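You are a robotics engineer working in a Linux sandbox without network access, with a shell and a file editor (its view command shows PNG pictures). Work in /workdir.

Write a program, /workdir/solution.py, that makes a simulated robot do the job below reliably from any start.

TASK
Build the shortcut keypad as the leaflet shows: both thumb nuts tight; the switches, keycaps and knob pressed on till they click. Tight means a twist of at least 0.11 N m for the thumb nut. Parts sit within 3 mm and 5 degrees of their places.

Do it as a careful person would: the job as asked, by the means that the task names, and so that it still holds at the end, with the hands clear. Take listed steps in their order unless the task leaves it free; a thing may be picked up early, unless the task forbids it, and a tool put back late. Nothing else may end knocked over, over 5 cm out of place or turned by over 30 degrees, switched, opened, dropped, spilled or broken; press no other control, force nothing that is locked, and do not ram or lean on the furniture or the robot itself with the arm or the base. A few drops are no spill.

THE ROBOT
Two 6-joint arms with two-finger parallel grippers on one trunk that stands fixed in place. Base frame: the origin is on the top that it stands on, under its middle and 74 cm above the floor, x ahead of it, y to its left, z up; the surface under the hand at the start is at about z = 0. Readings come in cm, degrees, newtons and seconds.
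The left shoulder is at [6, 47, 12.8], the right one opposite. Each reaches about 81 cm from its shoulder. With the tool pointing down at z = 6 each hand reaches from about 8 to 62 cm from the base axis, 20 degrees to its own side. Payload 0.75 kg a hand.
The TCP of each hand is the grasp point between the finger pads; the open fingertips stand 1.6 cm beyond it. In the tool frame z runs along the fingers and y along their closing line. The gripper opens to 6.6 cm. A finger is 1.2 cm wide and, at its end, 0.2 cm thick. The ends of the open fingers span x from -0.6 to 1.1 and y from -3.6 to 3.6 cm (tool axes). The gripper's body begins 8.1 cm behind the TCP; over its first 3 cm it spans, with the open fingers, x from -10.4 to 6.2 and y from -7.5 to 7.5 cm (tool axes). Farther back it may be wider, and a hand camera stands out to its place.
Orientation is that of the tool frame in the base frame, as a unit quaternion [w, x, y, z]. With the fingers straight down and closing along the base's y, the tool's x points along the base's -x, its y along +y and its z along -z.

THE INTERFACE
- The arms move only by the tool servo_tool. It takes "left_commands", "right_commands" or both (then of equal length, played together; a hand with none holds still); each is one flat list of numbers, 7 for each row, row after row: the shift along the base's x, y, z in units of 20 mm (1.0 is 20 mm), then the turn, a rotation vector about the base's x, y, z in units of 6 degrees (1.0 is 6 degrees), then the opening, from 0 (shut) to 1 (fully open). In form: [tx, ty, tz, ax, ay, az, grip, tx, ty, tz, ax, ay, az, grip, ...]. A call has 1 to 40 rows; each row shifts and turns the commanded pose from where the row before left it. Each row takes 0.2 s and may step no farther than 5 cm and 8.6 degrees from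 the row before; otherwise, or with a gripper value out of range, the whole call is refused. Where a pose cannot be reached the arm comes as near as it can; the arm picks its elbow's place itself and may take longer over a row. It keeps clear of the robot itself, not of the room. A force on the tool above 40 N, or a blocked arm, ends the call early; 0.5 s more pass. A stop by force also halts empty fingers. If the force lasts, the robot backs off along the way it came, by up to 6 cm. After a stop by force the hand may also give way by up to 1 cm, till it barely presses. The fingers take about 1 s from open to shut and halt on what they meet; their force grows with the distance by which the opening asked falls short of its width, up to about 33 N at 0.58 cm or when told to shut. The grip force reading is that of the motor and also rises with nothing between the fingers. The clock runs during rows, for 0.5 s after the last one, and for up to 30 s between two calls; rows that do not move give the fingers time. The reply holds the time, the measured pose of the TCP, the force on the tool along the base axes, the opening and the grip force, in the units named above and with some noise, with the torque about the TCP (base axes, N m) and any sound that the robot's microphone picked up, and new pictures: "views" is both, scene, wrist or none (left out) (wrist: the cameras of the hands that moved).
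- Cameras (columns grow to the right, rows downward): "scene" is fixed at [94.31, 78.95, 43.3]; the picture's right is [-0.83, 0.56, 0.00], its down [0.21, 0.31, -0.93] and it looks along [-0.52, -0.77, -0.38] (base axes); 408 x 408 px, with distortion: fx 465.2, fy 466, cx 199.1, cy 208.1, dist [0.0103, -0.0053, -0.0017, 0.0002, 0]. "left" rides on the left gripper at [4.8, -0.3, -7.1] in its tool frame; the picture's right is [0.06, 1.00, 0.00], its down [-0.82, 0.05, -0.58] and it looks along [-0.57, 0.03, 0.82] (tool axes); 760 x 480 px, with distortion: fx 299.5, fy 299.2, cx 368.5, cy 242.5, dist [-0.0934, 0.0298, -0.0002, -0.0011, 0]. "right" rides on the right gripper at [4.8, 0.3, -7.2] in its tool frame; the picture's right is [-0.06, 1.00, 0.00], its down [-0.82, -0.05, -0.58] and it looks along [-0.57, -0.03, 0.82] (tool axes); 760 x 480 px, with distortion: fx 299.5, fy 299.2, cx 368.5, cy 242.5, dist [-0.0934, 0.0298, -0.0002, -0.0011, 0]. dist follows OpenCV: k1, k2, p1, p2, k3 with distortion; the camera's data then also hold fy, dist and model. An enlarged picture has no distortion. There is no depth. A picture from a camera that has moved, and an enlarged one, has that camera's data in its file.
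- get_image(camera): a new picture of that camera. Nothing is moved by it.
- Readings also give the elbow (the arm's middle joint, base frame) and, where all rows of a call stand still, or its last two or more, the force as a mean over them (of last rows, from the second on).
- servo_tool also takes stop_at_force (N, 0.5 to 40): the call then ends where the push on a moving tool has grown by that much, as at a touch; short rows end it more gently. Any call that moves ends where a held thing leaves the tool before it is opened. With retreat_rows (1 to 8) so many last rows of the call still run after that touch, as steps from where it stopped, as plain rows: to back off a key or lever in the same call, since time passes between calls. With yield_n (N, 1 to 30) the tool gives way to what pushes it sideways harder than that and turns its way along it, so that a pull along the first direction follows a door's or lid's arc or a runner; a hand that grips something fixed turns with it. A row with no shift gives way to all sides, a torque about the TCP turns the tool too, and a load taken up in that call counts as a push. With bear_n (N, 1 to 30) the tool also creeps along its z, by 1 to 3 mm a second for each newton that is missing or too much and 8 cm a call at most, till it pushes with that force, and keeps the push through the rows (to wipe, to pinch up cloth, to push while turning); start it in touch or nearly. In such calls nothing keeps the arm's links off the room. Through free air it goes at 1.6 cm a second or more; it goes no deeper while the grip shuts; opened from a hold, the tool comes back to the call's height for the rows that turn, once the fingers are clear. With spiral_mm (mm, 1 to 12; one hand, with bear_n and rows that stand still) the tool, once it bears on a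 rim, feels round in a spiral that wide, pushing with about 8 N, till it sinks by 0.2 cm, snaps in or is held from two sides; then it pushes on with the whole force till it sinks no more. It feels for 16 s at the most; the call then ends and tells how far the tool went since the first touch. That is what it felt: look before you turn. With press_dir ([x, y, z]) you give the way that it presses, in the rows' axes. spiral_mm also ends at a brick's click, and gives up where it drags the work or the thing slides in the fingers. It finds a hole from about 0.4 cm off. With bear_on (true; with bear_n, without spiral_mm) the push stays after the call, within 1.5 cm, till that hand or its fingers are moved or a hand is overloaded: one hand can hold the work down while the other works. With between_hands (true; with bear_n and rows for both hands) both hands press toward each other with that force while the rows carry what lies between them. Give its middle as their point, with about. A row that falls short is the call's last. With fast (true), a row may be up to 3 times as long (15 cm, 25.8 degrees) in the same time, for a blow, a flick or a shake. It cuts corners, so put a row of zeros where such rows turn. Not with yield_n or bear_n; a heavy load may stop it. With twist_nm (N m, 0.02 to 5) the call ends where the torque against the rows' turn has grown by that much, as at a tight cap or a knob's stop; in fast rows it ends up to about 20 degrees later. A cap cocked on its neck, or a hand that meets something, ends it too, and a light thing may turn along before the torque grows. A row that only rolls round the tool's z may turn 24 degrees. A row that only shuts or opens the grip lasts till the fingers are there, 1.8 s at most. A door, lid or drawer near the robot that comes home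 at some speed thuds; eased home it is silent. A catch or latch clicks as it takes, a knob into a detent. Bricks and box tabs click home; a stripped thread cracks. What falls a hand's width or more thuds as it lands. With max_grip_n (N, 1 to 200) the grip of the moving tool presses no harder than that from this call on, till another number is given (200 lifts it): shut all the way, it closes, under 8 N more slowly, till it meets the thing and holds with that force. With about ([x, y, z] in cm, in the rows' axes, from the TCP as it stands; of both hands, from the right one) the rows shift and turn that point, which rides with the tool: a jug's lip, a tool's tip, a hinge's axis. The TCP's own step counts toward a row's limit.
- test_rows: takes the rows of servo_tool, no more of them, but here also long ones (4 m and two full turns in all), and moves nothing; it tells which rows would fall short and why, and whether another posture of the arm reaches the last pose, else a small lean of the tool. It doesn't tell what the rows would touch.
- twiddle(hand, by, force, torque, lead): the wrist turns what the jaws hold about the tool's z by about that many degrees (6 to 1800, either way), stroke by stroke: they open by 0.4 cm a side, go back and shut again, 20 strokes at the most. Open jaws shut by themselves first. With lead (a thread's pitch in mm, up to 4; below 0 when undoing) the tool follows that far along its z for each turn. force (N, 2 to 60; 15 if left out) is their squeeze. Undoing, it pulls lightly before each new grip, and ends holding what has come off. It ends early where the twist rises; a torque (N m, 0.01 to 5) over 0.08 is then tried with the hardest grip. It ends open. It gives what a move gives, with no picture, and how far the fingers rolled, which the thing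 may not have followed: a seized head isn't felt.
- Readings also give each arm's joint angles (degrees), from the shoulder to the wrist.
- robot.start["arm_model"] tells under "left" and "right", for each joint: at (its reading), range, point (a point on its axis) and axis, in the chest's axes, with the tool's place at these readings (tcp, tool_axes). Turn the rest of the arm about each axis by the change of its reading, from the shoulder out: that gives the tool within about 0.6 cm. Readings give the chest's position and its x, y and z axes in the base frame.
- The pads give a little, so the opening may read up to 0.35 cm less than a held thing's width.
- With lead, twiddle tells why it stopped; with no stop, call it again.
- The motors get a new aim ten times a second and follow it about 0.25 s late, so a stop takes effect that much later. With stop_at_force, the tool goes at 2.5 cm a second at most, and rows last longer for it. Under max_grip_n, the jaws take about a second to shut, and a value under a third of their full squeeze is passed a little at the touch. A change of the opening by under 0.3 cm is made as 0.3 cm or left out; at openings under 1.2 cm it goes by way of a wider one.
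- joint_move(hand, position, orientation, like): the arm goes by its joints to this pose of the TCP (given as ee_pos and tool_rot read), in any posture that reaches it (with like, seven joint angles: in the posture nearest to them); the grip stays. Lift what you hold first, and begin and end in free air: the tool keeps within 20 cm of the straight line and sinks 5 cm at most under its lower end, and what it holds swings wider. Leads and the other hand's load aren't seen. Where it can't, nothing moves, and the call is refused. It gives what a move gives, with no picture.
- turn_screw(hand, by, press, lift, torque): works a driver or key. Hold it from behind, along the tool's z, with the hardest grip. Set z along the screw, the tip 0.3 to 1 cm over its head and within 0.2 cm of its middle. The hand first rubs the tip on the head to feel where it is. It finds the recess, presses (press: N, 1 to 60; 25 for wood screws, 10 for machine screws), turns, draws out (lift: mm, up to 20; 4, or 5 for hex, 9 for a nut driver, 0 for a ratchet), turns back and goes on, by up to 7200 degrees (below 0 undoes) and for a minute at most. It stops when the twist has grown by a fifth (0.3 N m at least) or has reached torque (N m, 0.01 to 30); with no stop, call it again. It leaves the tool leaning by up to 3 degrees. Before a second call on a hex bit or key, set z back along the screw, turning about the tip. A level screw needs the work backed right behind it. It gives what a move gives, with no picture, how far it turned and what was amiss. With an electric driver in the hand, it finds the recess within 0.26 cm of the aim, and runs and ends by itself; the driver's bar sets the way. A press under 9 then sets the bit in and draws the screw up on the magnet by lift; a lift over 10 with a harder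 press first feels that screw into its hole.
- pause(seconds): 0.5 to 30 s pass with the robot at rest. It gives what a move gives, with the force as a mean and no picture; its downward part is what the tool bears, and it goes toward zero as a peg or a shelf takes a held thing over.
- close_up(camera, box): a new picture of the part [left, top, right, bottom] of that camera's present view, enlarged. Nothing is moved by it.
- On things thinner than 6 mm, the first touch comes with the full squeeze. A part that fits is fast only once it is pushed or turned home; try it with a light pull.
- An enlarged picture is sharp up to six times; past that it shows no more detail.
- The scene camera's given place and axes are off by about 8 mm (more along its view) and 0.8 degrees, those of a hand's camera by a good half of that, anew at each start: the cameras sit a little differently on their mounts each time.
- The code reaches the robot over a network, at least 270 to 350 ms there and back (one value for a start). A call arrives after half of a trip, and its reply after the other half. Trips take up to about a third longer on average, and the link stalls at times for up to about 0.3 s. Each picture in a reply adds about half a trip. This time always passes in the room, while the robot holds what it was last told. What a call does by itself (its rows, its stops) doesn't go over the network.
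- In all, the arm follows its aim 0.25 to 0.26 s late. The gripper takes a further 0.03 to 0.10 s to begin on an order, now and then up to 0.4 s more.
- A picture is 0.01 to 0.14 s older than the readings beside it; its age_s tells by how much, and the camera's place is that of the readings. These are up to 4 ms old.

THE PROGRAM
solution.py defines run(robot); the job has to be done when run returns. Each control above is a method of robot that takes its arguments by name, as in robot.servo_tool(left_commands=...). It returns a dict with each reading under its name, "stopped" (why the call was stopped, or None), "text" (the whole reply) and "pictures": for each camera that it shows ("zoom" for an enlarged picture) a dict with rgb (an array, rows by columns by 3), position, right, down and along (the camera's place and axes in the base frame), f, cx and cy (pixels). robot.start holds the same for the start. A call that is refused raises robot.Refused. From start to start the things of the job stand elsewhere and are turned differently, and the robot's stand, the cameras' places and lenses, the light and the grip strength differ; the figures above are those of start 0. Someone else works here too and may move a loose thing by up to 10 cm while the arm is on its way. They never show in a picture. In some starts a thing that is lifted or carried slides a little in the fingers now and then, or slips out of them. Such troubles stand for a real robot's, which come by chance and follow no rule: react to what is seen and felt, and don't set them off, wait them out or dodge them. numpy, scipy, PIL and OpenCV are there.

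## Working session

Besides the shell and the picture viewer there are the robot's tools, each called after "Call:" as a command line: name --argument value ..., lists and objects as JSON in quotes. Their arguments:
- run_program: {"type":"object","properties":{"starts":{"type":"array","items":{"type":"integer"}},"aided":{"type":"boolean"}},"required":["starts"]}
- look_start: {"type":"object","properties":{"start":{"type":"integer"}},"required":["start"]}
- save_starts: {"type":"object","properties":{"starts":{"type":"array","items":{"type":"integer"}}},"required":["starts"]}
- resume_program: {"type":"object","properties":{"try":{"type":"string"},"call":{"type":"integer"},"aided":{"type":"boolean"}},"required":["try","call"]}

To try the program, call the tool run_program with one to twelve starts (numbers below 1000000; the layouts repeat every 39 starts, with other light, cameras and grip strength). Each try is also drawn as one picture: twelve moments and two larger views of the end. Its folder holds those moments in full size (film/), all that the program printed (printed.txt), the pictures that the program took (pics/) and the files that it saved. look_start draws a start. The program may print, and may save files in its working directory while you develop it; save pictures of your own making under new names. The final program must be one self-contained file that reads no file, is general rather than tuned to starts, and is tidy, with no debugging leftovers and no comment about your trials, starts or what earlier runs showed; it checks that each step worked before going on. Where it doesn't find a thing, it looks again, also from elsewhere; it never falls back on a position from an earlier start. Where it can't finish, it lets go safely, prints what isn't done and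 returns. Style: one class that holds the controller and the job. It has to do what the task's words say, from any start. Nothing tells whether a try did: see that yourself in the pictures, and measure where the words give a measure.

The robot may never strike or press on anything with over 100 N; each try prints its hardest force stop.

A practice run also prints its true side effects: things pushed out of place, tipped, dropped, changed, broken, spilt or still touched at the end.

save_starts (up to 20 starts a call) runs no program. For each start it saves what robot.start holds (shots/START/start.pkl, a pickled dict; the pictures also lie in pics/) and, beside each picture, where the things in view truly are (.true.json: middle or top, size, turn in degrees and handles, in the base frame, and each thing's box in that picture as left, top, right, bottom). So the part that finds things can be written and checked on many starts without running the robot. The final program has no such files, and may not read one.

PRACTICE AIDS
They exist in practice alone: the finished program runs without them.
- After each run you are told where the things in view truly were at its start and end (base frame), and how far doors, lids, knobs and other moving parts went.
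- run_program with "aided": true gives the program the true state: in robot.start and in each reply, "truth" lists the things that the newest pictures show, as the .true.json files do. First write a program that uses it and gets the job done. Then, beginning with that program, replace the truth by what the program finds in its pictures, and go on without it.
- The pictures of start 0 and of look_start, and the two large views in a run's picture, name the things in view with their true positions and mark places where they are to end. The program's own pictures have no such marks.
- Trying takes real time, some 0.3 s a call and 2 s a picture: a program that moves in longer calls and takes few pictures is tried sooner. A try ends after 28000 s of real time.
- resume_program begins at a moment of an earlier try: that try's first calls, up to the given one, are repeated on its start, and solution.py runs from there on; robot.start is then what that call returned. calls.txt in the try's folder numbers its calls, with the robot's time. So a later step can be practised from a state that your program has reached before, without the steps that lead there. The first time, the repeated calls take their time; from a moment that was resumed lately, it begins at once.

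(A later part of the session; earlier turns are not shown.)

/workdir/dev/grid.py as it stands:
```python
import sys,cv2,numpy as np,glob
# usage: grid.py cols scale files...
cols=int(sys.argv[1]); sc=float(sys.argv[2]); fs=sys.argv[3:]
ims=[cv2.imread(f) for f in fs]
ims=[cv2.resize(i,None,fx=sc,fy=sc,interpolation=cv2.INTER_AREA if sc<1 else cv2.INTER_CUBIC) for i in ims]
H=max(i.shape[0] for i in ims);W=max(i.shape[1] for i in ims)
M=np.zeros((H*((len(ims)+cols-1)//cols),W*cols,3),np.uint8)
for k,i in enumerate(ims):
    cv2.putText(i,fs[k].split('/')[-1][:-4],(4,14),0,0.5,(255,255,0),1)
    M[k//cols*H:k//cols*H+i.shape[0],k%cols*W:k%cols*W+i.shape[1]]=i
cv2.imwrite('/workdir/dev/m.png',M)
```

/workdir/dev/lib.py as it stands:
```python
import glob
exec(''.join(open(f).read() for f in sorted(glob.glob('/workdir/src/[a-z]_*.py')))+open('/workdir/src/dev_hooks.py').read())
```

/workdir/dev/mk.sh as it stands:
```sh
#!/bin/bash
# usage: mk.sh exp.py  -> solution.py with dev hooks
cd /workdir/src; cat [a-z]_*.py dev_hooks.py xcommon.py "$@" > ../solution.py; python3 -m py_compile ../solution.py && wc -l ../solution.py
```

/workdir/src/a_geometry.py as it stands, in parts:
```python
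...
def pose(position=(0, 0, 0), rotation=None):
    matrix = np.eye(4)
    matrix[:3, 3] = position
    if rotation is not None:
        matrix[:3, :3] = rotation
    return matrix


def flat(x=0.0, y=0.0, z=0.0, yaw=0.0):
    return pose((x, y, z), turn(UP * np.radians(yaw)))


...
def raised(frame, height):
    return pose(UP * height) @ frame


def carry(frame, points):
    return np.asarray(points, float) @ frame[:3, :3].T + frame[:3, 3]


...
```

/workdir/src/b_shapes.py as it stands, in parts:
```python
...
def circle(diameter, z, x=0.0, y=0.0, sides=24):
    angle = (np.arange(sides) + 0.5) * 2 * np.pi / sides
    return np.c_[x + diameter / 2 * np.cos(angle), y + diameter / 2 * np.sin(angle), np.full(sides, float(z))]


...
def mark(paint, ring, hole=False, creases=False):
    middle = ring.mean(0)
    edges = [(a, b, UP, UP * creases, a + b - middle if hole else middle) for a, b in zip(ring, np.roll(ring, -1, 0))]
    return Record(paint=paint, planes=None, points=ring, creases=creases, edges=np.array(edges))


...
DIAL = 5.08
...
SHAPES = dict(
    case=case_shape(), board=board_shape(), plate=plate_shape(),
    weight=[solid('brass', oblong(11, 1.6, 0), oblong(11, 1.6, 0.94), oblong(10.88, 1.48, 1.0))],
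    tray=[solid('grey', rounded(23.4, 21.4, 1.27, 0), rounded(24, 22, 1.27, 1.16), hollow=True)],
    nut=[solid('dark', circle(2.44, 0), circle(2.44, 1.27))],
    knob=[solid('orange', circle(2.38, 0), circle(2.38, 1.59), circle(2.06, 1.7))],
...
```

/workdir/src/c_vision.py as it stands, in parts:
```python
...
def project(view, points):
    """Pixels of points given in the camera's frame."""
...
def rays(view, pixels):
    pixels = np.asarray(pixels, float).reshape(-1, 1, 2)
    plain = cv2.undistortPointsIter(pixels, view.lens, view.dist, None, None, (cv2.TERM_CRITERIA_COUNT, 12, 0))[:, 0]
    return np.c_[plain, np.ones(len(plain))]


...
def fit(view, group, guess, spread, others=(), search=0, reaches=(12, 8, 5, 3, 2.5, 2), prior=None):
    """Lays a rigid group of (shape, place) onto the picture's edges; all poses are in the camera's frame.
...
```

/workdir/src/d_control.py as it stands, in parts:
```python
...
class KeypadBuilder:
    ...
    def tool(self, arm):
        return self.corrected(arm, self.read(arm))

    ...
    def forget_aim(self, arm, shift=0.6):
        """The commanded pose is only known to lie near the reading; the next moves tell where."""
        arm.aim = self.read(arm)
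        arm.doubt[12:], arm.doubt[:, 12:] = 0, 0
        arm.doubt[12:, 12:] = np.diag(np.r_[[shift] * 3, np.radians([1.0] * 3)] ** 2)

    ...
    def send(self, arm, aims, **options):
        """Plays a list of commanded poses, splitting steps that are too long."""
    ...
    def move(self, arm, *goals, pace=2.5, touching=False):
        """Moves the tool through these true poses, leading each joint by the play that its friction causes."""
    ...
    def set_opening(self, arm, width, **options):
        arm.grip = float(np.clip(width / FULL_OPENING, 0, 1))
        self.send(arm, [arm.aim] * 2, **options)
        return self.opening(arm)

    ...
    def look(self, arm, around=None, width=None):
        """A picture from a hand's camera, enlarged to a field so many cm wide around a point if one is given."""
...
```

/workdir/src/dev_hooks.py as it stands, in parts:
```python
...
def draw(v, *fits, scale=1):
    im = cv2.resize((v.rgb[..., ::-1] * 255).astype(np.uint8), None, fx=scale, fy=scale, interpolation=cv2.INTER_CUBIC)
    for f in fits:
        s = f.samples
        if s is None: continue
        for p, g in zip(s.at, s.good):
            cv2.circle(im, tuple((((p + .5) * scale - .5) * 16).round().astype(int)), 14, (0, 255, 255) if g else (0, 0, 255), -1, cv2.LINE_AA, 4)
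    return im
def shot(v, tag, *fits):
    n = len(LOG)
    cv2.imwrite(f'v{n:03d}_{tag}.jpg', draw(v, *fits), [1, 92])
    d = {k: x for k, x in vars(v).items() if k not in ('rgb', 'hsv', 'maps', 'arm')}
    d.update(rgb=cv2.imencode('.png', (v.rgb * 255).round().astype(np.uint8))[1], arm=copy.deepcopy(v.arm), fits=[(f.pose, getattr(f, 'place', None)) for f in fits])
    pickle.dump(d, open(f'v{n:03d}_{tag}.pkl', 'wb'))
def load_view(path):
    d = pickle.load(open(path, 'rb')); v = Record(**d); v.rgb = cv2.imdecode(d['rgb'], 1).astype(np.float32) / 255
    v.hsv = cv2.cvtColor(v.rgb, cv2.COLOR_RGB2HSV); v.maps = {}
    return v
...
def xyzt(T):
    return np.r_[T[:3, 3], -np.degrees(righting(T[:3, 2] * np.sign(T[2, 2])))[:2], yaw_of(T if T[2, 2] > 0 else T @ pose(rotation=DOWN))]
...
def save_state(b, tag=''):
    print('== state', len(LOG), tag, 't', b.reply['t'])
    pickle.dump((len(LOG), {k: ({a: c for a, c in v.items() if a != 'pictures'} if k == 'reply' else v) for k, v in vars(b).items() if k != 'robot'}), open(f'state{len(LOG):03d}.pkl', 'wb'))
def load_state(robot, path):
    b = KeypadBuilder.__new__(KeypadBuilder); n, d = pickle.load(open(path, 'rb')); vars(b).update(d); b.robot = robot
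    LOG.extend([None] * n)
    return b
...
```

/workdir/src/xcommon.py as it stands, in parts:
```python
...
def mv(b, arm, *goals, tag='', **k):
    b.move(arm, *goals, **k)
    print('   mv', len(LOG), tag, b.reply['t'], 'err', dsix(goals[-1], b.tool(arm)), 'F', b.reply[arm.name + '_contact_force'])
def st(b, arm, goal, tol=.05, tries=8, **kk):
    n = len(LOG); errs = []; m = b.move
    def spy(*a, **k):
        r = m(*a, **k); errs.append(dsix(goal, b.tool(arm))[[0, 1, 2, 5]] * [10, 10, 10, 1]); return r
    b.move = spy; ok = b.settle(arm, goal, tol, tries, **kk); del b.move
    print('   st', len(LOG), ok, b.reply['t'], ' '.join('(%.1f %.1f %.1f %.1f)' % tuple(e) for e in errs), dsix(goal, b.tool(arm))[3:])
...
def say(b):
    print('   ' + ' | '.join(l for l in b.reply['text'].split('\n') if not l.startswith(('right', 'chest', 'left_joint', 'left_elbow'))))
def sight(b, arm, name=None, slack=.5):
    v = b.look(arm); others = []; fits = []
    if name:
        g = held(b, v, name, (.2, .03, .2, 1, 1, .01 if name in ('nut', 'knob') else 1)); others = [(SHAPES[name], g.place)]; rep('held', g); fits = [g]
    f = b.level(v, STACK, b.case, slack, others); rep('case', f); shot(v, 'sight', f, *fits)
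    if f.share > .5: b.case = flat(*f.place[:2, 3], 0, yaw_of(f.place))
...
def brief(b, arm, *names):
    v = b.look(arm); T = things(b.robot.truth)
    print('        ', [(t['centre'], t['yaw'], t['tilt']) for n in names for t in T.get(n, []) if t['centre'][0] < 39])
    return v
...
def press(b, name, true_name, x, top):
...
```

```bash
cd /workdir; cat runs/021_start1/printed.txt | cut -c1-170 | sed 's/  */ /g' | head -110; cd runs/021_start1; python3 ../../dev/grid.py 3 .7 v*switch*.jpg
```

```text
 mv 352 590.4 err [ 0.09 -0.33 0.24 -0.29 -0.41 0.02] F [1.7, -1.1, 0.1]
 fit 353 tray [48.02 24.34 0. -0. 0. 93.43] share 0.86 n 83
 mv 354 593.5 err [-0.03 0.21 0. 0.2 0.18 0.07] F [-7.1, 4.6, -2.7]
 fit 355 switch [47.39 21.71 0.44 0.01 0. 93.51] share 0.91 n 55
 fit 356 switch [47.36 21.73 0.46 0.16 0.03 93.53] share 0.74 n 277
 mv 357 597.1 err [ 0.07 -0.04 0. 0.12 -0.08 -0.2 ] F [3.2, -1.6, 0.0]
 fit 358 switch [47.38 21.71 0.44 -0.03 -0. 93.94] share 0.88 n 72
 fit 359 switch [47.36 21.72 0.45 0.36 0.08 93.7 ] share 0.80 n 263
 st 361 True 602.7 (0.5 2.0 -0.5 0.4) (-0.4 0.8 -0.7 -0.0) [ 0.19 -0.16 -0.04]
 fit 362 switch [47.4 21.76 0.48 -0.03 -0.03 93.89] share 0.78 n 266
open 1.45
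 mv 364 607.9 err [-0.23 0.15 -0.46 0.41 0.57 0.06] F [-0.3, -0.2, -2.4]
 fit 365 held [47.09 21.89 5.02 1.35 0.85 94.01] share 0.87 n 227
[ 0.32 0.02 2.07 -0.21 -0.95 -0.25]
 mv 366 611.8 err [ 0.02 -0.26 0.24 -0.6 -0.08 0.02] F [2.2, -3.5, 0.9]
 fit 367 held [32.87 15.52 6.72 -0.69 0.06 84.95] share 0.73 n 64
 fit 367 case [33.12 19.69 0. -0. 0. 85.35] share 0.89 n 156
 mv 368 615.0 err [-0.09 0.17 -0.01 0.12 -0.13 0.11] F [2.6, -2.9, -0.7]
 fit 369 held [32.78 16.88 3.35 0.03 -0.1 85.41] share 0.68 n 63
 fit 369 case [33.15 19.7 0. 0. -0. 85.62] share 0.90 n 170
 st 372 True 622.0 (-1.2 0.9 0.4 -0.1) (1.0 1.3 1.0 -0.2) (0.0 0.3 0.7 -0.1) [-0.34 -0.14 -0.05]
 [([33.0, 16.2, 3.4], 85.0, 1), ([33.2, 19.3, 1.6], 85.0, 0)]
== state 373 switch over t 622.0
 mv 374 624.6 err [-0.02 0.04 -0.09 -0.01 0.01 -0.04] F [0.2, -0.9, 3.2]
 z 2.0086787323409183
 [([32.9, 16.3, 2.7], 85.0, 1)]
 mv 376 627.2 err [-0.01 0.05 0.11 -0.01 0.01 -0.04] F [0.8, 1.2, 6.7]
 z 1.9086712154354037
 [([33.0, 16.3, 2.6], 85.0, 1)]
 mv 378 629.9 err [ 0. 0.04 0.39 -0.09 -0.07 0.04] F [-0.7, 1.5, 13.0]
 z 1.8891807295258571
 [([33.0, 16.2, 2.6], 85.0, 1)]
 mv 382 634.8 err [ 0.35 -0.25 0.01 -0.52 -0.79 0.23] F [5.4, -3.6, 1.2]
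 [([33.0, 16.2, 2.7], 85.0, 0)]
== state 384 switch free t 634.8
 st 390 True 647.9 (-1.7 2.2 -3.0 -0.2) (-1.3 1.2 -1.0 0.3) (-0.6 1.5 -0.5 0.0) (-0.4 1.7 -0.2 0.0) (-0.2 0.8 0.6 0.0) [-0.13 0.16 0. ]
 mv 391 650.0 err [ 0.01 0.04 0.09 -0.13 -0. 0.09] F [1.8, -1.5, 4.7]
 z 3.5867701785277046
 [([33.0, 16.2, 2.7], 85.0, 0)]
 mv 393 652.6 err [ 0.06 0.02 0.24 -0.14 -0.17 0.08] F [-0.8, 1.8, 10.5]
 z 3.4367701785277043
 [([33.0, 16.2, 2.6], 85.0, 1)]
 ! 395 servo_tool 655.3 None {'heard': 'snap'}
 mv 395 655.3 err [ 0.07 -0. 0.44 -0.22 -0.24 -0. ] F [0.4, 2.3, 17.1]
 z 3.3367701785277046
 [([33.0, 16.2, 2.5], 85.0, 0)]
 mv 397 657.9 err [ 0.08 -0.01 0.73 -0.31 -0.32 0.08] F [-0.9, 2.1, 22.6]
 z 3.326770178527705
 [([33.0, 16.2, 2.5], 85.0, 1)]
 mv 399 660.8 err [ 0.09 -0.02 1.02 -0.56 -0.55 -0.02] F [-0.7, 3.5, 24.5]
 z 3.316770178527704
 [([33.0, 16.2, 2.5], 85.0, 1)]
 mv 401 663.7 err [ 0.12 -0.03 1.32 -0.97 -0.78 -0.19] F [-1.0, 2.9, 30.0]
 z 3.316770178527704
 [([33.0, 16.2, 2.5], 85.0, 1)]
 mv 404 667.4 err [ 0.02 0.03 0.03 -0.13 -0. -0.08] F [0.9, -1.7, -0.6]
 [([33.0, 16.2, 2.5], 85.0, 0)]
== state 405 switch pressed t 667.4
 mv 406 671.0 err [-0.11 -0.1 0.07 -0.02 -0.2 -0.29] F [0.9, 1.5, 0.1]
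 fit 407 tray [48.06 24.32 0. -0. 0. 93.38] share 0.88 n 85
 mv 408 674.4 err [ 0.06 0.01 -0.21 0.02 0.06 -0.21] F [-4.3, 3.4, -2.2]
 fit 409 yellow [41.91 16.46 0.49 0.03 -0. 93.65] share 1.00 n 58
 fit 410 yellow [41.89 16.48 0.47 -0.34 -0.17 93.66] share 0.79 n 267
 mv 411 678.0 err [0.07 0.03 0.07 0.01 0.06 0. ] F [0.7, -2.1, 0.7]
 fit 412 yellow [41.96 16.46 0.52 0.04 -0.01 93.78] share 1.00 n 59
 fit 413 yellow [41.93 16.48 0.47 -0.29 -0.2 93.92] share 0.81 n 242
 st 414 True 681.5 (-0.3 0.8 0.3 -0.2) [-0.16 0.21 -0.18]
 fit 415 yellow [41.9 16.51 0.45 -0.25 -0.06 94.03] share 0.80 n 273
open 1.76
 mv 417 686.4 err [ 0.06 -0.02 -0.37 0.14 0.38 0.24] F [5.8, -3.8, -0.7]
 fit 418 held [41.97 16.4 5.03 0.04 -0.08 94.28] share 0.65 n 250
[ 0.39 0.01 1.89 0.45 0.13 -0.13]
 mv 419 689.9 err [ 0.05 -0.14 0.23 -0.29 -0.18 0.13] F [4.9, -5.2, 1.7]
 fit 420 held [32.91 15.54 6.71 -0.62 -0.06 85.76] share 0.97 n 68
 fit 420 case [33.17 19.63 0. 0. -0. 85.44] share 0.86 n 150
 mv 421 692.9 err [ 0.03 0.18 -0.06 0.26 0.01 0.02] F [2.2, -1.8, -2.5]
 fit 422 held [32.97 16.81 4.38 0.22 -0.01 85.5 ] share 0.79 n 60
 fit 422 case [33.18 19.62 0. 0. -0. 85.76] share 0.86 n 154
 st 426 True 702.0 (-0.6 -0.3 -1.3 -0.0) (-0.1 -0.0 2.0 -0.0) (0.1 0.6 -0.3 -0.0) (-0.0 0.1 -0.1 0.1) [-0.29 0.15 0.14]
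 [([33.0, 16.2, 4.1], 85.0, 0), ([33.3, 19.2, 1.6], 85.0, 0)]
== state 427 yellow over t 702.0
 mv 428 704.6 err [-0.06 0.06 0.09 -0.46 -0.17 0.04] F [1.8, -2.2, 3.6]
 z 3.2913883009349885
 [([33.0, 16.2, 3.8], 85.0, 0)]
 mv 430 707.3 err [ 0.01 -0.02 0.21 -0.14 -0.34 0.05] F [-7.1, 9.1, 2.1]
 z 3.1090269442016094
 [([33.0, 16.1, 3.6], 85.0, 1)]
 ! 432 servo_tool 709.9 None {'heard': 'snap'}
 mv 432 709.9 err [-0.02 0.02 0.39 -0.23 -0.42 0.13] F [-2.9, 2.6, 9.5]
 z 2.9895920779873104
 [([33.0, 16.2, 3.5], 85.0, 0)]
 mv 436 714.9 err [ 0.14 0.01 0.17 -0.33 -0.31 0.07] F [-0.6, 0.4, -2.1]
 [([33.0, 16.2, 3.5], 85.0, 0)]
== state 438 yellow free t 714.9
 st 441 True 721.9 (1.7 -0.1 0.5 0.0) (-0.5 0.5 -1.0 0.0) [-0.36 -0.22 0.02]
 mv 442 724.0 err [ 0.04 -0.1 0.11 -0.12 -0.31 0.03] F [-5.6, 5.1, 1.1]
 z 4.411679399633776
 [([33.0, 16.2, 3.5], 85.0, 0)]
 mv 444 726.7 err [-0.03 -0.02 0.15 0.05 -0.16 0.03] F [1.6, -2.5, 10.4]
 z 4.151679399633776
 [([33.0, 16.2, 3.5], 85.0, 0)]
 mv 446 729.4 err [-0.02 -0.02 0.45 -0.03 -0.24 -0.05] F [1.0, -2.7, 17.0]
 z 4.151679399633776
 [([33.0, 16.2, 3.5], 85.0, 0)]
 mv 448 732.0 err [ 0. -0.03 0.74 -0.12 -0.31 0.03] F [-2.4, 1.5, 19.9]
 z 4.141679399633777
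 [([33.0, 16.2, 3.5], 85.0, 1)]
 mv 450 734.9 err [ 0.01 -0.04 1.04 -0.37 -0.55 -0.06] F [-0.6, 1.2, 21.4]
 z 4.141679399633777
 [([33.1, 16.1, 3.5], 85.0, 1)]
```

View /workdir/dev/m.png

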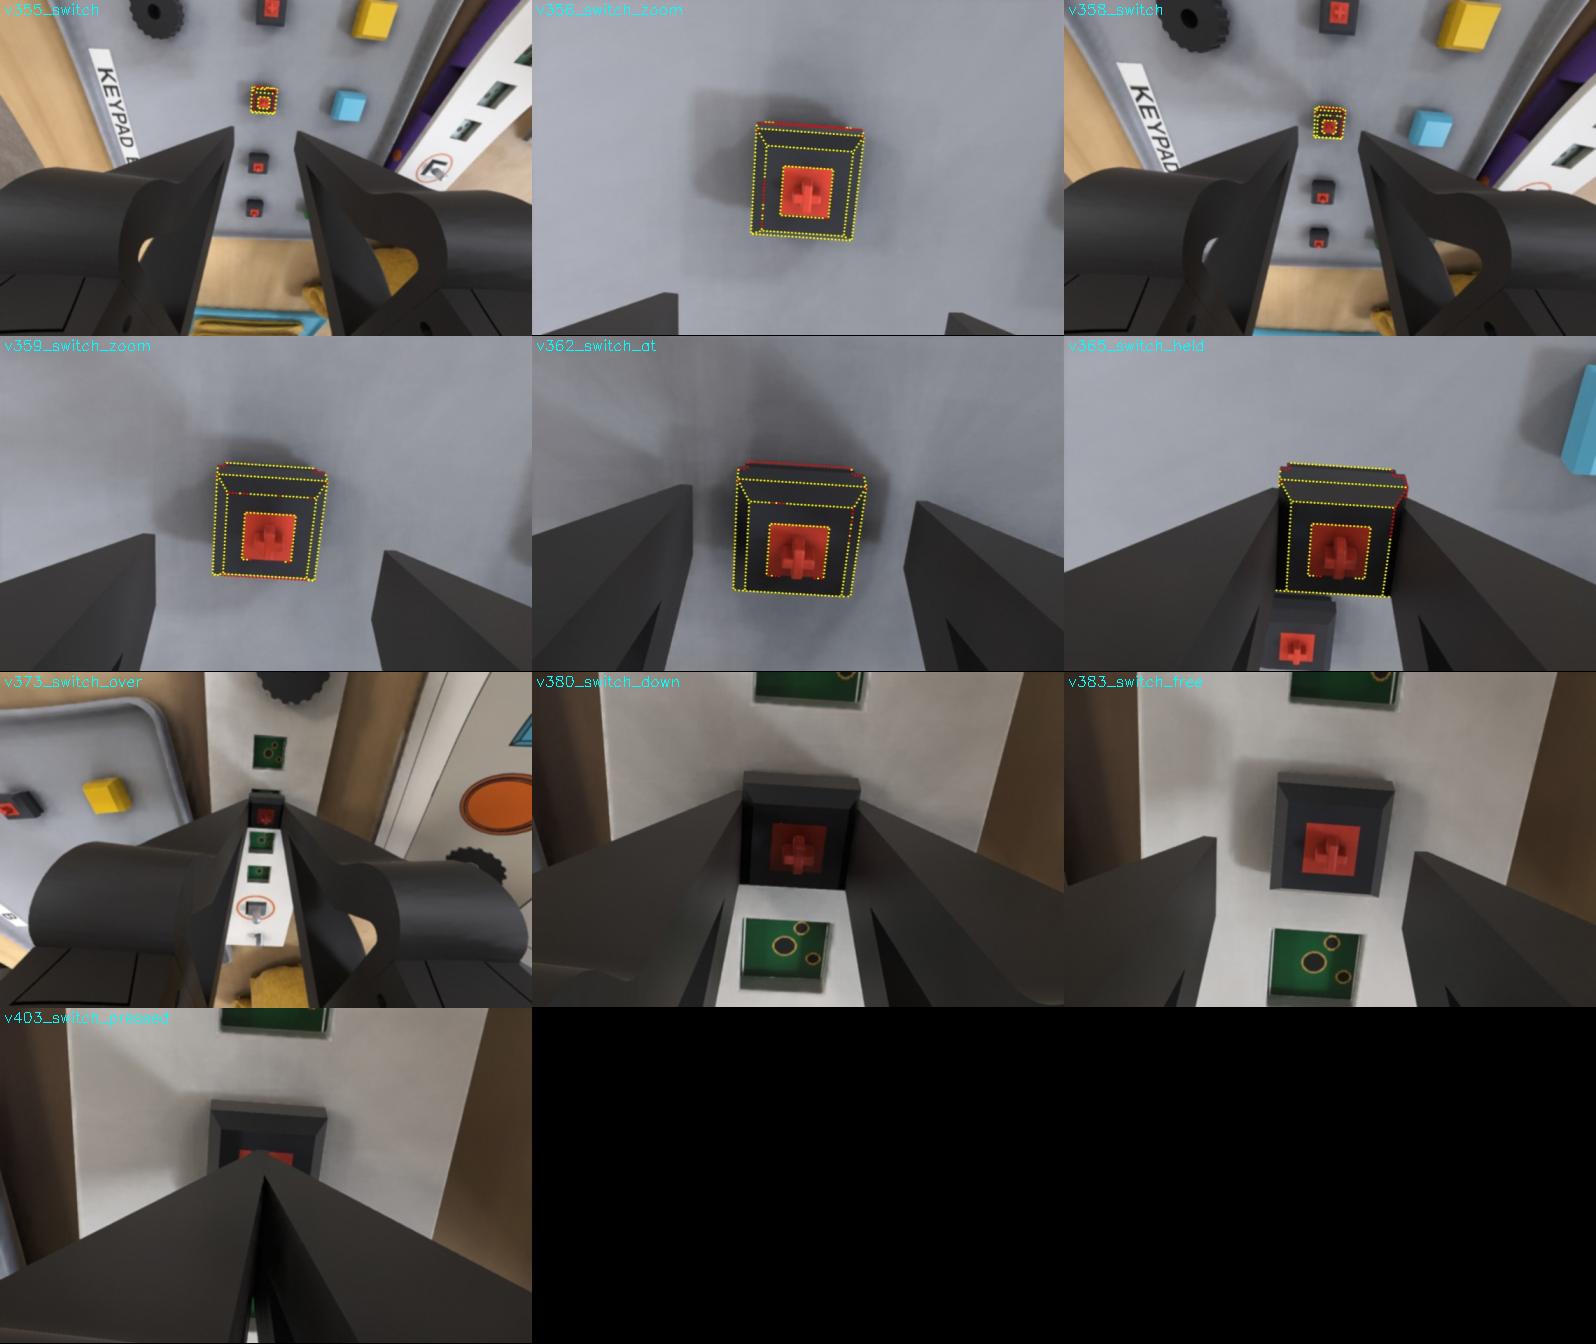

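```bash
cd /workdir; sed -n 111,135p runs/021_start1/printed.txt | cut -c1-170 | sed 's/  */ /g'; cd runs/021_start1; python3 ../../dev/grid.py 3 .7 v*knob_zoom.jpg v*knob_at.jpg v*knob_held.jpg v472*.jpg v474*.jpg v*knob_over.jpg v*knob_down.jpg v*knob_free.jpg v*yellow_held.jpg v*yellow_free.jpg v*knob_pressed.jpg
```

```text
 mv 452 737.7 err [ 0.04 -0.06 1.34 -0.62 -0.62 0.01] F [-4.7, 5.2, 30.5]
 z 4.141679399633777
 [([33.1, 16.1, 3.5], 85.0, 1)]
 mv 455 741.3 err [ 0.06 0.02 0.13 0.06 -0.15 -0.13] F [1.9, -1.6, 0.0]
 [([33.1, 16.1, 3.5], 85.0, 0)]
== state 456 yellow pressed t 741.3
 mv 457 745.0 err [-0.18 0. -0.1 0.32 0.15 0.21] F [-4.1, 3.2, -1.9]
 fit 458 tray [48.08 24.31 0. -0. 0. 93.44] share 0.88 n 86
 mv 459 748.7 err [ 0.07 -0.07 -0.03 0.01 -0.01 0.06] F [-3.6, 1.0, -3.3]
 fit 460 knob [52.88 30.94 0.42 0.02 -0.01 93.44] share 0.96 n 27
 fit 461 knob [52.88 30.89 0.53 -0.13 -0.03 93.44] share 0.82 n 124
 mv 462 752.3 err [-0.04 0.06 -0.03 0.09 -0.08 -0.27] F [-2.7, 1.2, -1.5]
 fit 463 knob [52.9 30.93 0.41 0.02 -0.01 93.44] share 1.00 n 30
 fit 464 knob [52.89 30.9 0.49 -0.08 -0.14 93.44] share 0.81 n 123
 st 466 True 758.0 (-0.1 -0.3 0.9 0.2) (-0.0 0.9 -0.3 0.1) [ 0.01 -0.01 0.06]
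 fit 467 knob [52.91 30.9 0.47 -0.16 -0.05 93.44] share 0.80 n 143
open 2.31
 mv 469 762.6 err [ 0.04 -0.02 -0.46 0.07 0.55 0.07] F [4.2, -0.8, -0.7]
 fit 470 held [52.92 30.79 5.04 0.38 0.36 93.46] share 0.57 n 95
[ 0.43 0. 2.05 0.21 -0.3 0.05]
 mv 471 766.9 err [ 0.09 -0.09 0.55 -0.47 -0.43 0.12] F [4.1, -2.1, 1.2]
 fit 472 held [33.6 23.58 7.01 -0.43 -0.34 85.88] share 0.71 n 20
 fit 472 case [33.25 19.46 0. -0. -0. 85.72] share 1.00 n 139
 mv 473 769.9 err [-0.12 -0.05 -0.15 -0.04 0.07 0.17] F [3.2, -3.7, 0.3]
 fit 474 held [33.51 24.49 4.32 -0.02 0.05 85.89] share 0.78 n 21
```

View /workdir/dev/m.png

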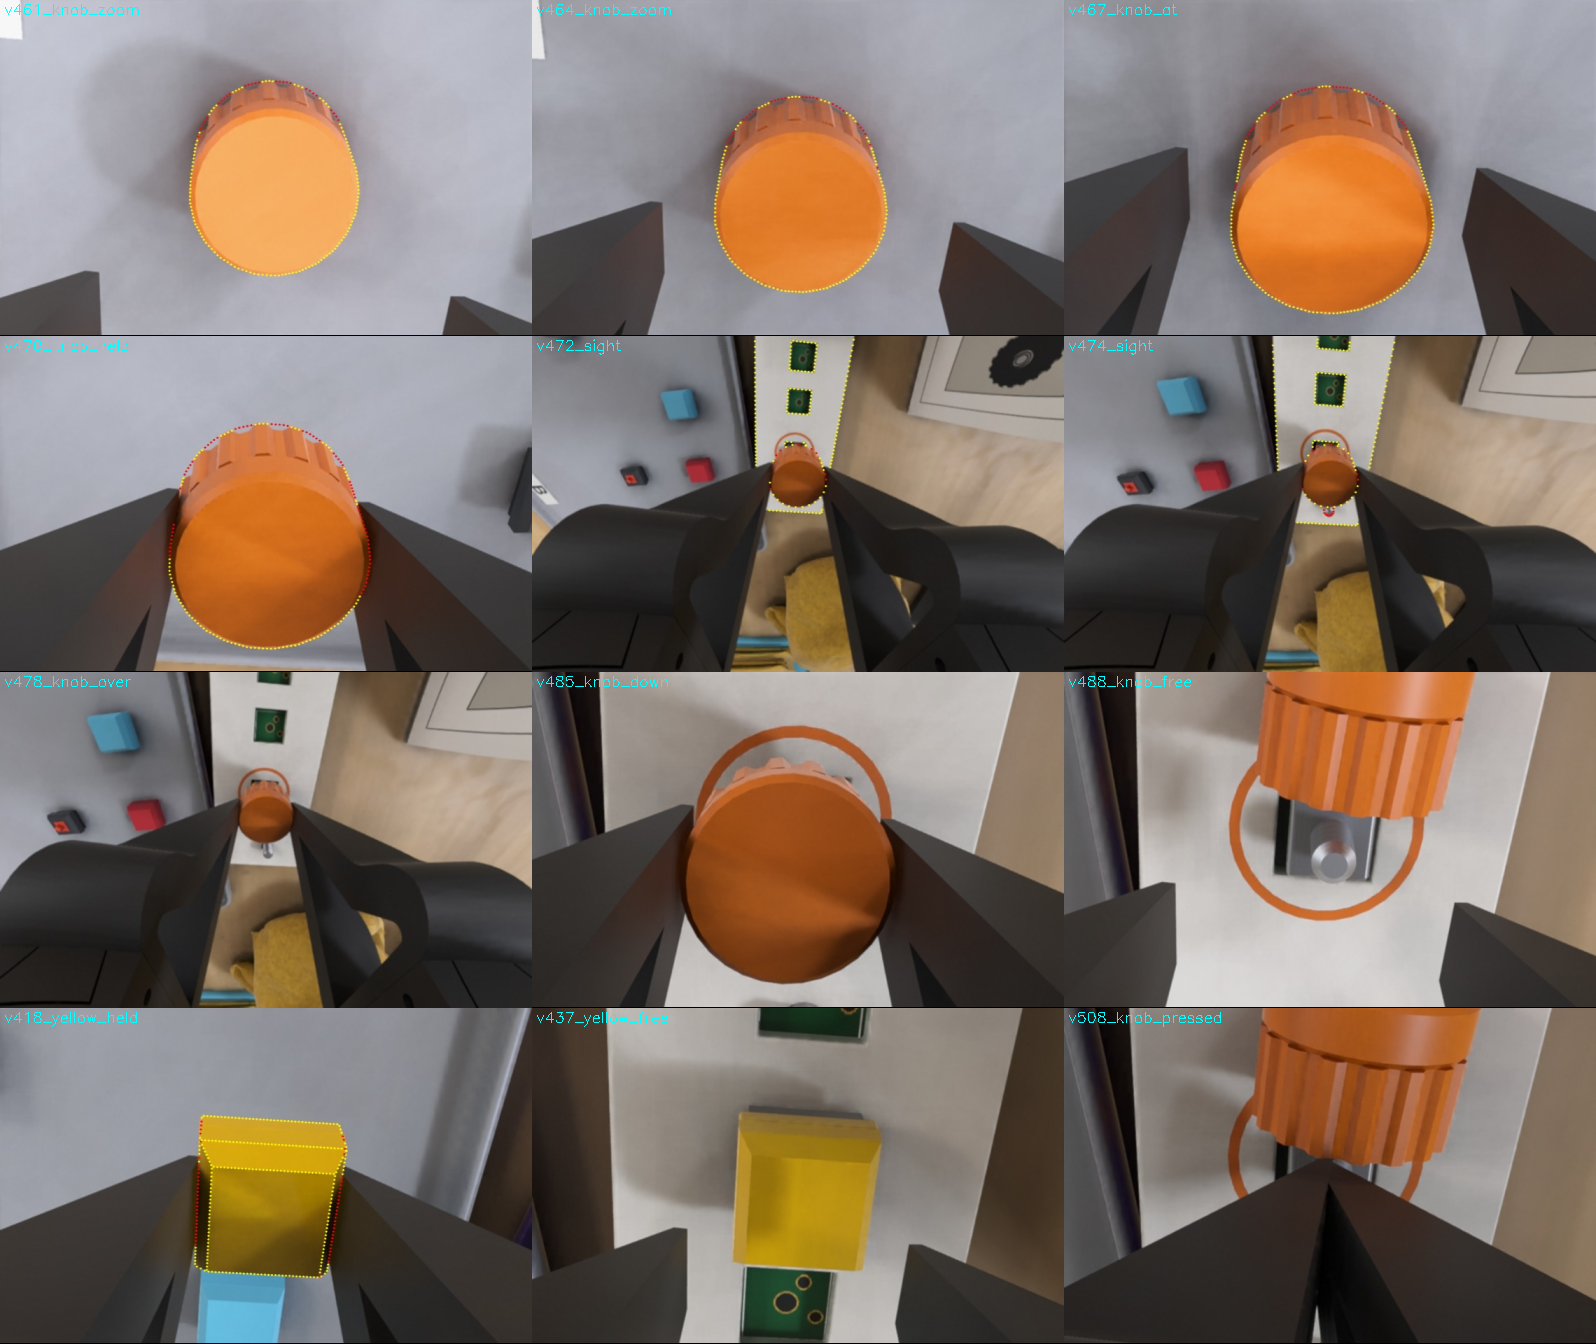

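```bash
cd /workdir/dev; cat > t12.py <<'E'
from lib import *
import glob
P=[(SHAPES['plate'],flat(z=1.8))]
ring=[([mark('orange',circle(2.75,2.3,DIAL,0,48))],np.eye(4))]
ims=[]
for f in ['../runs/021_start1/v488_knob_free.pkl']:
    v=load_view(f); case=flat(33.33,19.42,0,85.7)
    g=fit(v,P,inv(v.pose)@case,np.array([.3,.3,.05,.2,.2,1]),v.blockers,40,(20,12,8,5,3,2)); print(g.share,xyzt(v.pose@g.pose))
    for px,z in (((1334-1064)/.7,(864-672)/.7),3.45),(((1326-1064)/.7,(828-672)/.7),2.3):
        d=inv(g.pose)[:3,:3]@rays(v,[px])[0]; e=inv(g.pose)[:3,3]; print(e+d*(z-e[2])/d[2], e)
    im=draw(v,g)
    for d,z in((.37,3.45),(.6,3.3),(.6,2.5),(2.75,2.3)):
        for p in project(v,carry(g.pose,circle(d,z,DIAL,0,32))): cv2.circle(im,tuple(p.round().astype(int)),1,(255,0,0),-1)
    cv2.imwrite('m.png',cv2.resize(im[60:420,180:600],None,fx=2.5,fy=2.5,interpolation=cv2.INTER_CUBIC))
E
python3 t12.py
```

```text
0.45925925925925926 [33.34 19.5  -0.01 -0.02 -0.05 86.05]
[5.11 0.08 3.45] [ 0.87 -0.83 14.4 ]
[5.02 0.   2.3 ] [ 0.87 -0.83 14.4 ]
```

View /workdir/dev/m.png

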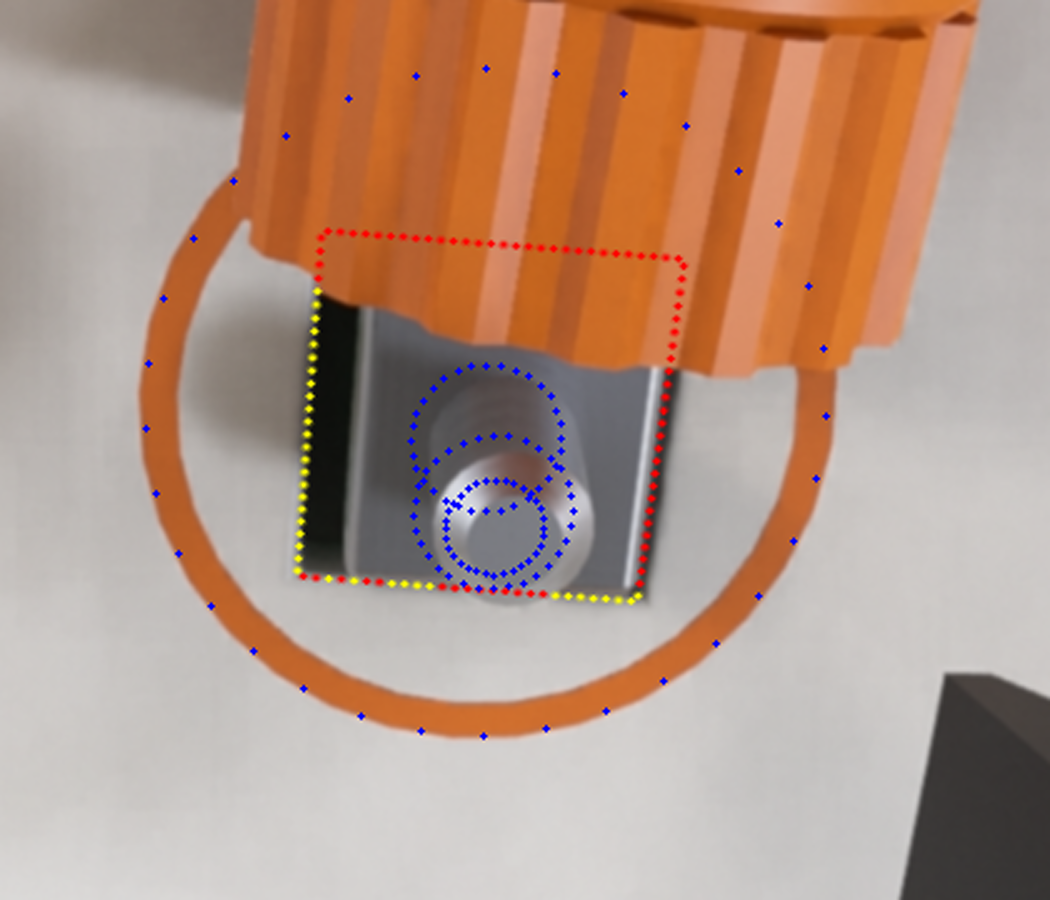

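```bash
cd /workdir/src; cat > x13.py <<'E'
def experiment(robot):
    b = load_state(robot, '/workdir/runs/021_start1/state478.pkl'); arm = b.left; name = 'knob'
    print(xyzt(arm.held))
    def over(z, dx=0, dy=0): return b.case @ flat(DIAL + dx, dy, z) @ inv(arm.held)
    def where(): return carry(inv(b.case), (b.tool(arm) @ arm.held)[:3, 3]) - (DIAL, 0, 0)
    for dx, dy in ((0.04, .07), (.16, .07), (-.08, .07), (.04, .19), (.04, -.05), (0.04, .07)):
        st(b, arm, over(3.7, dx, dy), .04, 10, height=.1); print('  at', where())
        mv(b, arm, over(3.1, dx, dy), pace=1, touching=True); print('  down', dx, dy, where()); brief(b, arm, 'volume knob')
        b.move(arm, over(3.9, dx, dy)); sight(b, arm, name, .2); print(xyzt(arm.held))
    st(b, arm, over(3.6, -.15, -.1), .05, 10, height=.1)
    b.send(arm, [arm.aim] * 2, bear_n=12, spiral_mm=4); say(b); print(where()); brief(b, arm, 'volume knob', 'keypad case')
    b.forget_aim(arm); save_state(b, 'spiral')
    v = b.look(arm, carry(b.case, (DIAL, 0, 3)), 7); shot(v, name + '_down')
    b.set_opening(arm, 3.2); mv(b, arm, raised(b.tool(arm), 3)); brief(b, arm, 'volume knob')
    press(b, 'knob', 'volume knob', DIAL, 4.9)
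E
cd ..; dev/mk.sh x13.py
```

```text
756 ../solution.py
```

Call:
resume_program --try "021_start1" --call 478 --aided true

```text
start 1: the program ran to its end; ended at 934 s after 85 calls; force stops 0; side effects: none; picture: runs/022_start1/film.png
truly, at the start (base frame, cm): keypad case middle [43.8, -1.9, 1.6], turned 89.0 degrees; brass weight middle [52.7, -28.0, 0.9], turned 90.0 degrees; keypad board middle [46.7, -27.9, 2.0], turned 90.0 degrees; switch plate middle [39.5, -27.9, 1.5], turned 90.0 degrees; thumb nut middle [53.6, 17.3, 1.1], turned 93.0 degrees; thumb nut middle [53.2, 23.8, 1.1], turned 93.0 degrees; key switch middle [47.7, 16.4, 1.2], turned 93.0 degrees; key switch middle [47.4, 21.4, 1.2], turned 93.0 degrees; key switch middle [47.1, 26.4, 1.2], turned 93.0 degrees; key switch middle [46.8, 31.4, 1.2], turned 93.0 degrees; red keycap middle [41.3, 26.1, 1.0], turned 93.0 degrees; yellow keycap middle [41.9, 16.1, 1.0], turned 93.0 degrees; green keycap middle [41.0, 31.0, 1.0], turned 93.0 degrees; blue keycap middle [41.6, 21.1, 1.0], turned 93.0 degrees; volume knob middle [52.8, 30.8, 1.3], turned 93.0 degrees; leaflet middle [16.0, 0.8, 13.3], turned 90.0 degrees
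truly, at the end (base frame, cm): keypad case middle [33.2, 19.3, 1.6], turned 86.0 degrees; keypad board middle [33.1, 19.4, 2.3], turned 87.0 degrees; switch plate middle [33.2, 19.3, 2.0], turned 86.0 degrees; thumb nut middle [53.7, 17.3, 1.1], turned 93.0 degrees; thumb nut middle [32.2, 10.8, 3.0], turned 151.0 degrees; key switch middle [47.8, 16.4, 1.2], turned 93.0 degrees; key switch middle [33.0, 16.3, 2.5], turned 86.0 degrees; key switch middle [47.2, 26.4, 1.2], turned 93.0 degrees; key switch middle [46.9, 31.4, 1.2], turned 93.0 degrees; red keycap middle [41.4, 26.1, 1.0], turned 93.0 degrees; yellow keycap middle [33.0, 16.3, 3.5], turned 86.0 degrees; green keycap middle [41.1, 31.0, 1.0], turned 93.0 degrees; blue keycap middle [41.7, 21.1, 1.0], turned 93.0 degrees; volume knob middle [33.7, 22.5, 3.4], turned -166.0 degrees; keypad board tray middle [45.9, -27.9, 0.7], turned 90.0 degrees; keypad switch tray middle [48.1, 23.9, 0.6], turned 93.0 degrees
537 True 883.7 (-1.1 0.8 0.3 -0.1) (-0.7 0.7 0.3 0.4) (-0.9 0.2 0.3 -0.2) (-0.4 0.5 -0.1 0.3) (-0.1 0.1 0.4 0.1) [0.16 0.19 0.11]
   ! 538 servo_tool 899.8 stopped in row 2 (left hand): it sank and bears again, or is held from two sides; the commanded pose is now the measured one {'the left tool went since the first touch': [-0.04, 0.02, -0.41], 'stopped in row 2 (left hand)': 'it sank and bears again, or is held from two sides; the commanded pose is now the measured one'}
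   t: 899.8 | left_ee_pos: [33.6, 24.71, 5.19] | left_tool_rot: [-0.038, -0.69, 0.723, -0.004] | left_contact_force: [-1.0, 0.0, 2.6] | left_mean force: [-0.35, -4.89, 11.68] | left_moment: [-0.05, -0.12, 0.05] | left_opening: 2.31 | left_finger_force: 27.1 | left joints allow a turn about the tool's z of: [290.0, -50.0] | the left tool went since the first touch: [-0.04, 0.02, -0.41] | stopped in row 2 (left hand): it sank and bears again, or is held from two sides; the commanded pose is now the measured one
[-0.36 -0.29  3.07]
         [([33.7, 23.9, 4.1], 94.0, 24), ([33.2, 19.4, 1.6], 86.0, 0)]
== state 539 spiral t 899.8
   mv 542  904.7 err [ 0.33 -0.02  0.82 -0.97 -1.26 -0.43] F [-0.5, 0.1, -1.8]
         [([33.7, 22.5, 3.4], -166.0, 90)]
   st 546 True 911.5 (-1.5 1.5 0.8 0.0) (-0.5 -0.4 0.1 -0.1) [ 0.26  0.26 -0.07]
   mv 547  913.7 err [ 0.08 -0.09 -0.02  0.08 -0.07  0.33] F [2.0, -1.5, 4.5]
     z 4.8811578134297555
         [([33.7, 22.5, 3.4], -166.0, 90)]
   mv 549  916.3 err [-0.04  0.02 -0.09  0.25  0.09  0.5 ] F [2.1, -1.7, 4.2]
     z 4.511157813429756
         [([33.7, 22.5, 3.4], -166.0, 90)]
   mv 551  918.9 err [-0.05  0.02 -0.06  0.08 -0.07  0.49] F [1.7, -0.8, 4.5]
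     z 4.241157813429755
         [([33.7, 22.5, 3.4], -166.0, 90)]
   mv 553  921.6 err [-0.06  0.05 -0.07  0.24 -0.07  0.49] F [0.4, -1.4, 3.8]
     z 3.931157813429756
         [([33.7, 22.5, 3.4], -166.0, 90)]
   mv 555  924.2 err [-0.11  0.07 -0.06  0.25  0.09  0.5 ] F [0.4, -0.3, 4.0]
     z 3.6411578134297558
         [([33.7, 22.5, 3.4], -166.0, 90)]
   mv 557  926.9 err [-0.11  0.11  0.05  0.16 -0.15  0.49] F [0.9, -1.5, 10.7]
     z 3.4511578134297554
         [([33.7, 22.5, 3.4], -166.0, 90)]
   mv 559  929.6 err [-0.09  0.09  0.35 -0.07  0.1   0.49] F [-10.9, 9.8, 11.2]
     z 3.4511578134297554
         [([33.7, 22.5, 3.4], -166.0, 90)]
   mv 562  933.2 err [-0.02 -0.08  0.06 -0.33 -0.14  0.48] F [-2.0, 0.8, -2.5]
         [([33.7, 22.5, 3.4], -166.0, 90)]
== state 563 knob pressed t 933.2
```

```bash
cd /workdir; cat runs/022_start1/printed.txt | cut -c1-600 | sed 's/  */ /g' | grep -v "fit .* case" | head -64
```

```text
[ 0.41 -0. 2.11 0.13 -0.35 0.05]
 st 485 True 792.1 (1.0 -0.0 0.2 -0.1) (0.2 -0.5 0.2 -0.0) (-0.2 -0.5 -0.0 -0.0) (-0.6 -0.6 0.1 -0.1) (-0.1 -0.5 0.3 -0.0) (-0.5 0.4 -0.0 -0.1) (-0.2 0.3 0.1 0.3) [ 0.29 -0.14 0.3 ]
 at [0.07 0.09 3.71]
 mv 486 794.2 err [-0.04 0.07 -0.05 -0.02 0.2 0.3 ] F [3.0, -2.0, 4.4]
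 down 0.04 0.07 [0.1 0.12 3.05]
 [([33.7, 24.3, 3.8], 86.0, 1)]
 fit 489 held [33.58 24.56 4.05 -0.1 -0.15 86.13] share 0.86 n 24
[ 0.38 -0. 2.09 0.07 -0.36 0.05]
 st 497 True 814.5 (1.0 -0.8 -0.2 0.0) (-0.3 0.6 -0.0 0.0) (-0.4 0.4 -0.0 0.1) (-0.1 -0.8 0.2 -0.0) (-0.1 -0.4 0.3 -0.1) (-0.1 -0.4 0.2 -0.1) (0.3 -0.7 0.3 -0.1) (-0.4 0.1 -0.1 0.3) [-0.26 -0.19 0.28]
 at [0.16 0.1 3.69]
 mv 498 816.6 err [-0.03 -0.02 0.32 -0.17 -0.26 -0.13] F [-0.3, 1.1, 7.0]
 down 0.16 0.07 [0.13 0.09 3.42]
 [([33.6, 24.4, 4.2], 85.0, 0)]
 fit 501 held [33.73 24.56 3.93 -0.19 -0.08 85.89] share 0.67 n 18
[ 0.4 -0. 2.07 0.05 -0.33 0.05]
 st 510 True 838.7 (-0.2 -0.5 -1.7 -0.1) (0.2 -0.8 0.1 -0.1) (0.9 -0.4 -0.2 -0.1) (0.7 0.2 -0.6 -0.1) (-0.0 0.3 -1.2 -0.2) (0.1 -0.8 0.3 -0.1) (0.3 -0.7 -0.1 0.3) (0.5 0.5 -0.1 0.4) (-0.3 -0.1 -0.6 0.1) [ 0.02 -0.3 0.11]
 at [-0.09 0.09 3.64]
 mv 511 840.8 err [-0.03 0.15 0.13 0.11 -0.21 0.19] F [0.8, -1.7, 4.6]
 down -0.08 0.07 [0.07 0.1 3.23]
 [([33.6, 24.4, 3.9], 86.0, 0)]
 fit 514 held [33.42 24.7 3.81 0.13 0.14 85.98] share 0.81 n 22
[ 0.38 -0. 2.09 0.02 -0.34 0.05]
 st 515 True 846.2 (0.0 0.3 -0.2 -0.1) [ 0.2 0.26 -0.06]
 at [0.08 0.2 3.67]
 mv 516 848.4 err [-0.01 0.06 -0.01 0.1 -0.3 -0.07] F [3.5, -0.8, 4.8]
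 down 0.04 0.19 [0.1 0.19 3.08]
 [([33.5, 24.4, 3.8], 86.0, 1)]
 fit 519 held [33.32 24.69 3.8 -0.01 0.24 86.3 ] share 0.79 n 22
[ 0.37 0. 2.1 -0.03 -0.37 0.05]
 st 520 True 853.8 (0.4 0.1 -0.0 0.0) [-0.01 0.27 0.05]
 at [ 0.06 -0.08 3.7 ]
 mv 521 855.9 err [-0.02 0.04 0.33 -0.1 0.03 0.04] F [2.2, -2.1, 15.7]
 down 0.04 -0.05 [ 0.08 -0.03 3.43]
 [([33.5, 24.3, 4.2], 87.0, 1)]
 fit 524 held [33.45 24.57 3.99 0.06 0.39 87.11] share 0.68 n 19
[ 0.38 0. 2.06 -0.07 -0.36 0.05]
 st 528 True 867.7 (1.3 -0.6 1.3 -0.2) (1.1 -0.8 0.9 -0.2) (-0.1 -0.6 0.1 -0.0) (0.1 0.2 -0.2 0.1) [-0.17 0.34 0.15]
 at [0.05 0.07 3.68]
 mv 529 869.8 err [-0.02 0.12 0.01 -0.09 -0.38 -0.18] F [2.4, -2.5, 3.8]
 down 0.04 0.07 [0.15 0.08 3.11]
 [([33.4, 24.4, 3.9], 86.0, 1)]
 fit 532 held [33.27 24.69 3.71 0.11 0.13 86.7 ] share 0.71 n 20
[ 0.36 0. 2.08 -0.1 -0.39 0.05]
 st 537 True 883.7 (-1.1 0.8 0.3 -0.1) (-0.7 0.7 0.3 0.4) (-0.9 0.2 0.3 -0.2) (-0.4 0.5 -0.1 0.3) (-0.1 0.1 0.4 0.1) [0.16 0.19 0.11]
 ! 538 servo_tool 899.8 stopped in row 2 (left hand): it sank and bears again, or is held from two sides; the commanded pose is now the measured one {'the left tool went since the first touch': [-0.04, 0.02, -0.41], 'stopped in row 2 (left hand)': 'it sank and bears again, or is held from two sides; the commanded pose is now the measured one'}
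 t: 899.8 | left_ee_pos: [33.6, 24.71, 5.19] | left_tool_rot: [-0.038, -0.69, 0.723, -0.004] | left_contact_force: [-1.0, 0.0, 2.6] | left_mean force: [-0.35, -4.89, 11.68] | left_moment: [-0.05, -0.12, 0.05] | left_opening: 2.31 | left_finger_force: 27.1 | left joints allow a turn about the tool's z of: [290.0, -50.0] | the left tool went since the first touch: [-0.04, 0.02, -0.41] | stopped in row 2 (left hand): it sank and bears again, or is held from two sides; the commanded pose is now the measured one
[-0.36 -0.29 3.07]
 [([33.7, 23.9, 4.1], 94.0, 24), ([33.2, 19.4, 1.6], 86.0, 0)]
== state 539 spiral t 899.8
 mv 542 904.7 err [ 0.33 -0.02 0.82 -0.97 -1.26 -0.43] F [-0.5, 0.1, -1.8]
 [([33.7, 22.5, 3.4], -166.0, 90)]
 st 546 True 911.5 (-1.5 1.5 0.8 0.0) (-0.5 -0.4 0.1 -0.1) [ 0.26 0.26 -0.07]
 mv 547 913.7 err [ 0.08 -0.09 -0.02 0.08 -0.07 0.33] F [2.0, -1.5, 4.5]
 z 4.8811578134297555
 [([33.7, 22.5, 3.4], -166.0, 90)]
 mv 549 916.3 err [-0.04 0.02 -0.09 0.25 0.09 0.5 ] F [2.1, -1.7, 4.2]
 z 4.511157813429756
 [([33.7, 22.5, 3.4], -166.0, 90)]
 mv 551 918.9 err [-0.05 0.02 -0.06 0.08 -0.07 0.49] F [1.7, -0.8, 4.5]
 z 4.241157813429755
 [([33.7, 22.5, 3.4], -166.0, 90)]
 mv 553 921.6 err [-0.06 0.05 -0.07 0.24 -0.07 0.49] F [0.4, -1.4, 3.8]
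 z 3.931157813429756
 [([33.7, 22.5, 3.4], -166.0, 90)]
```

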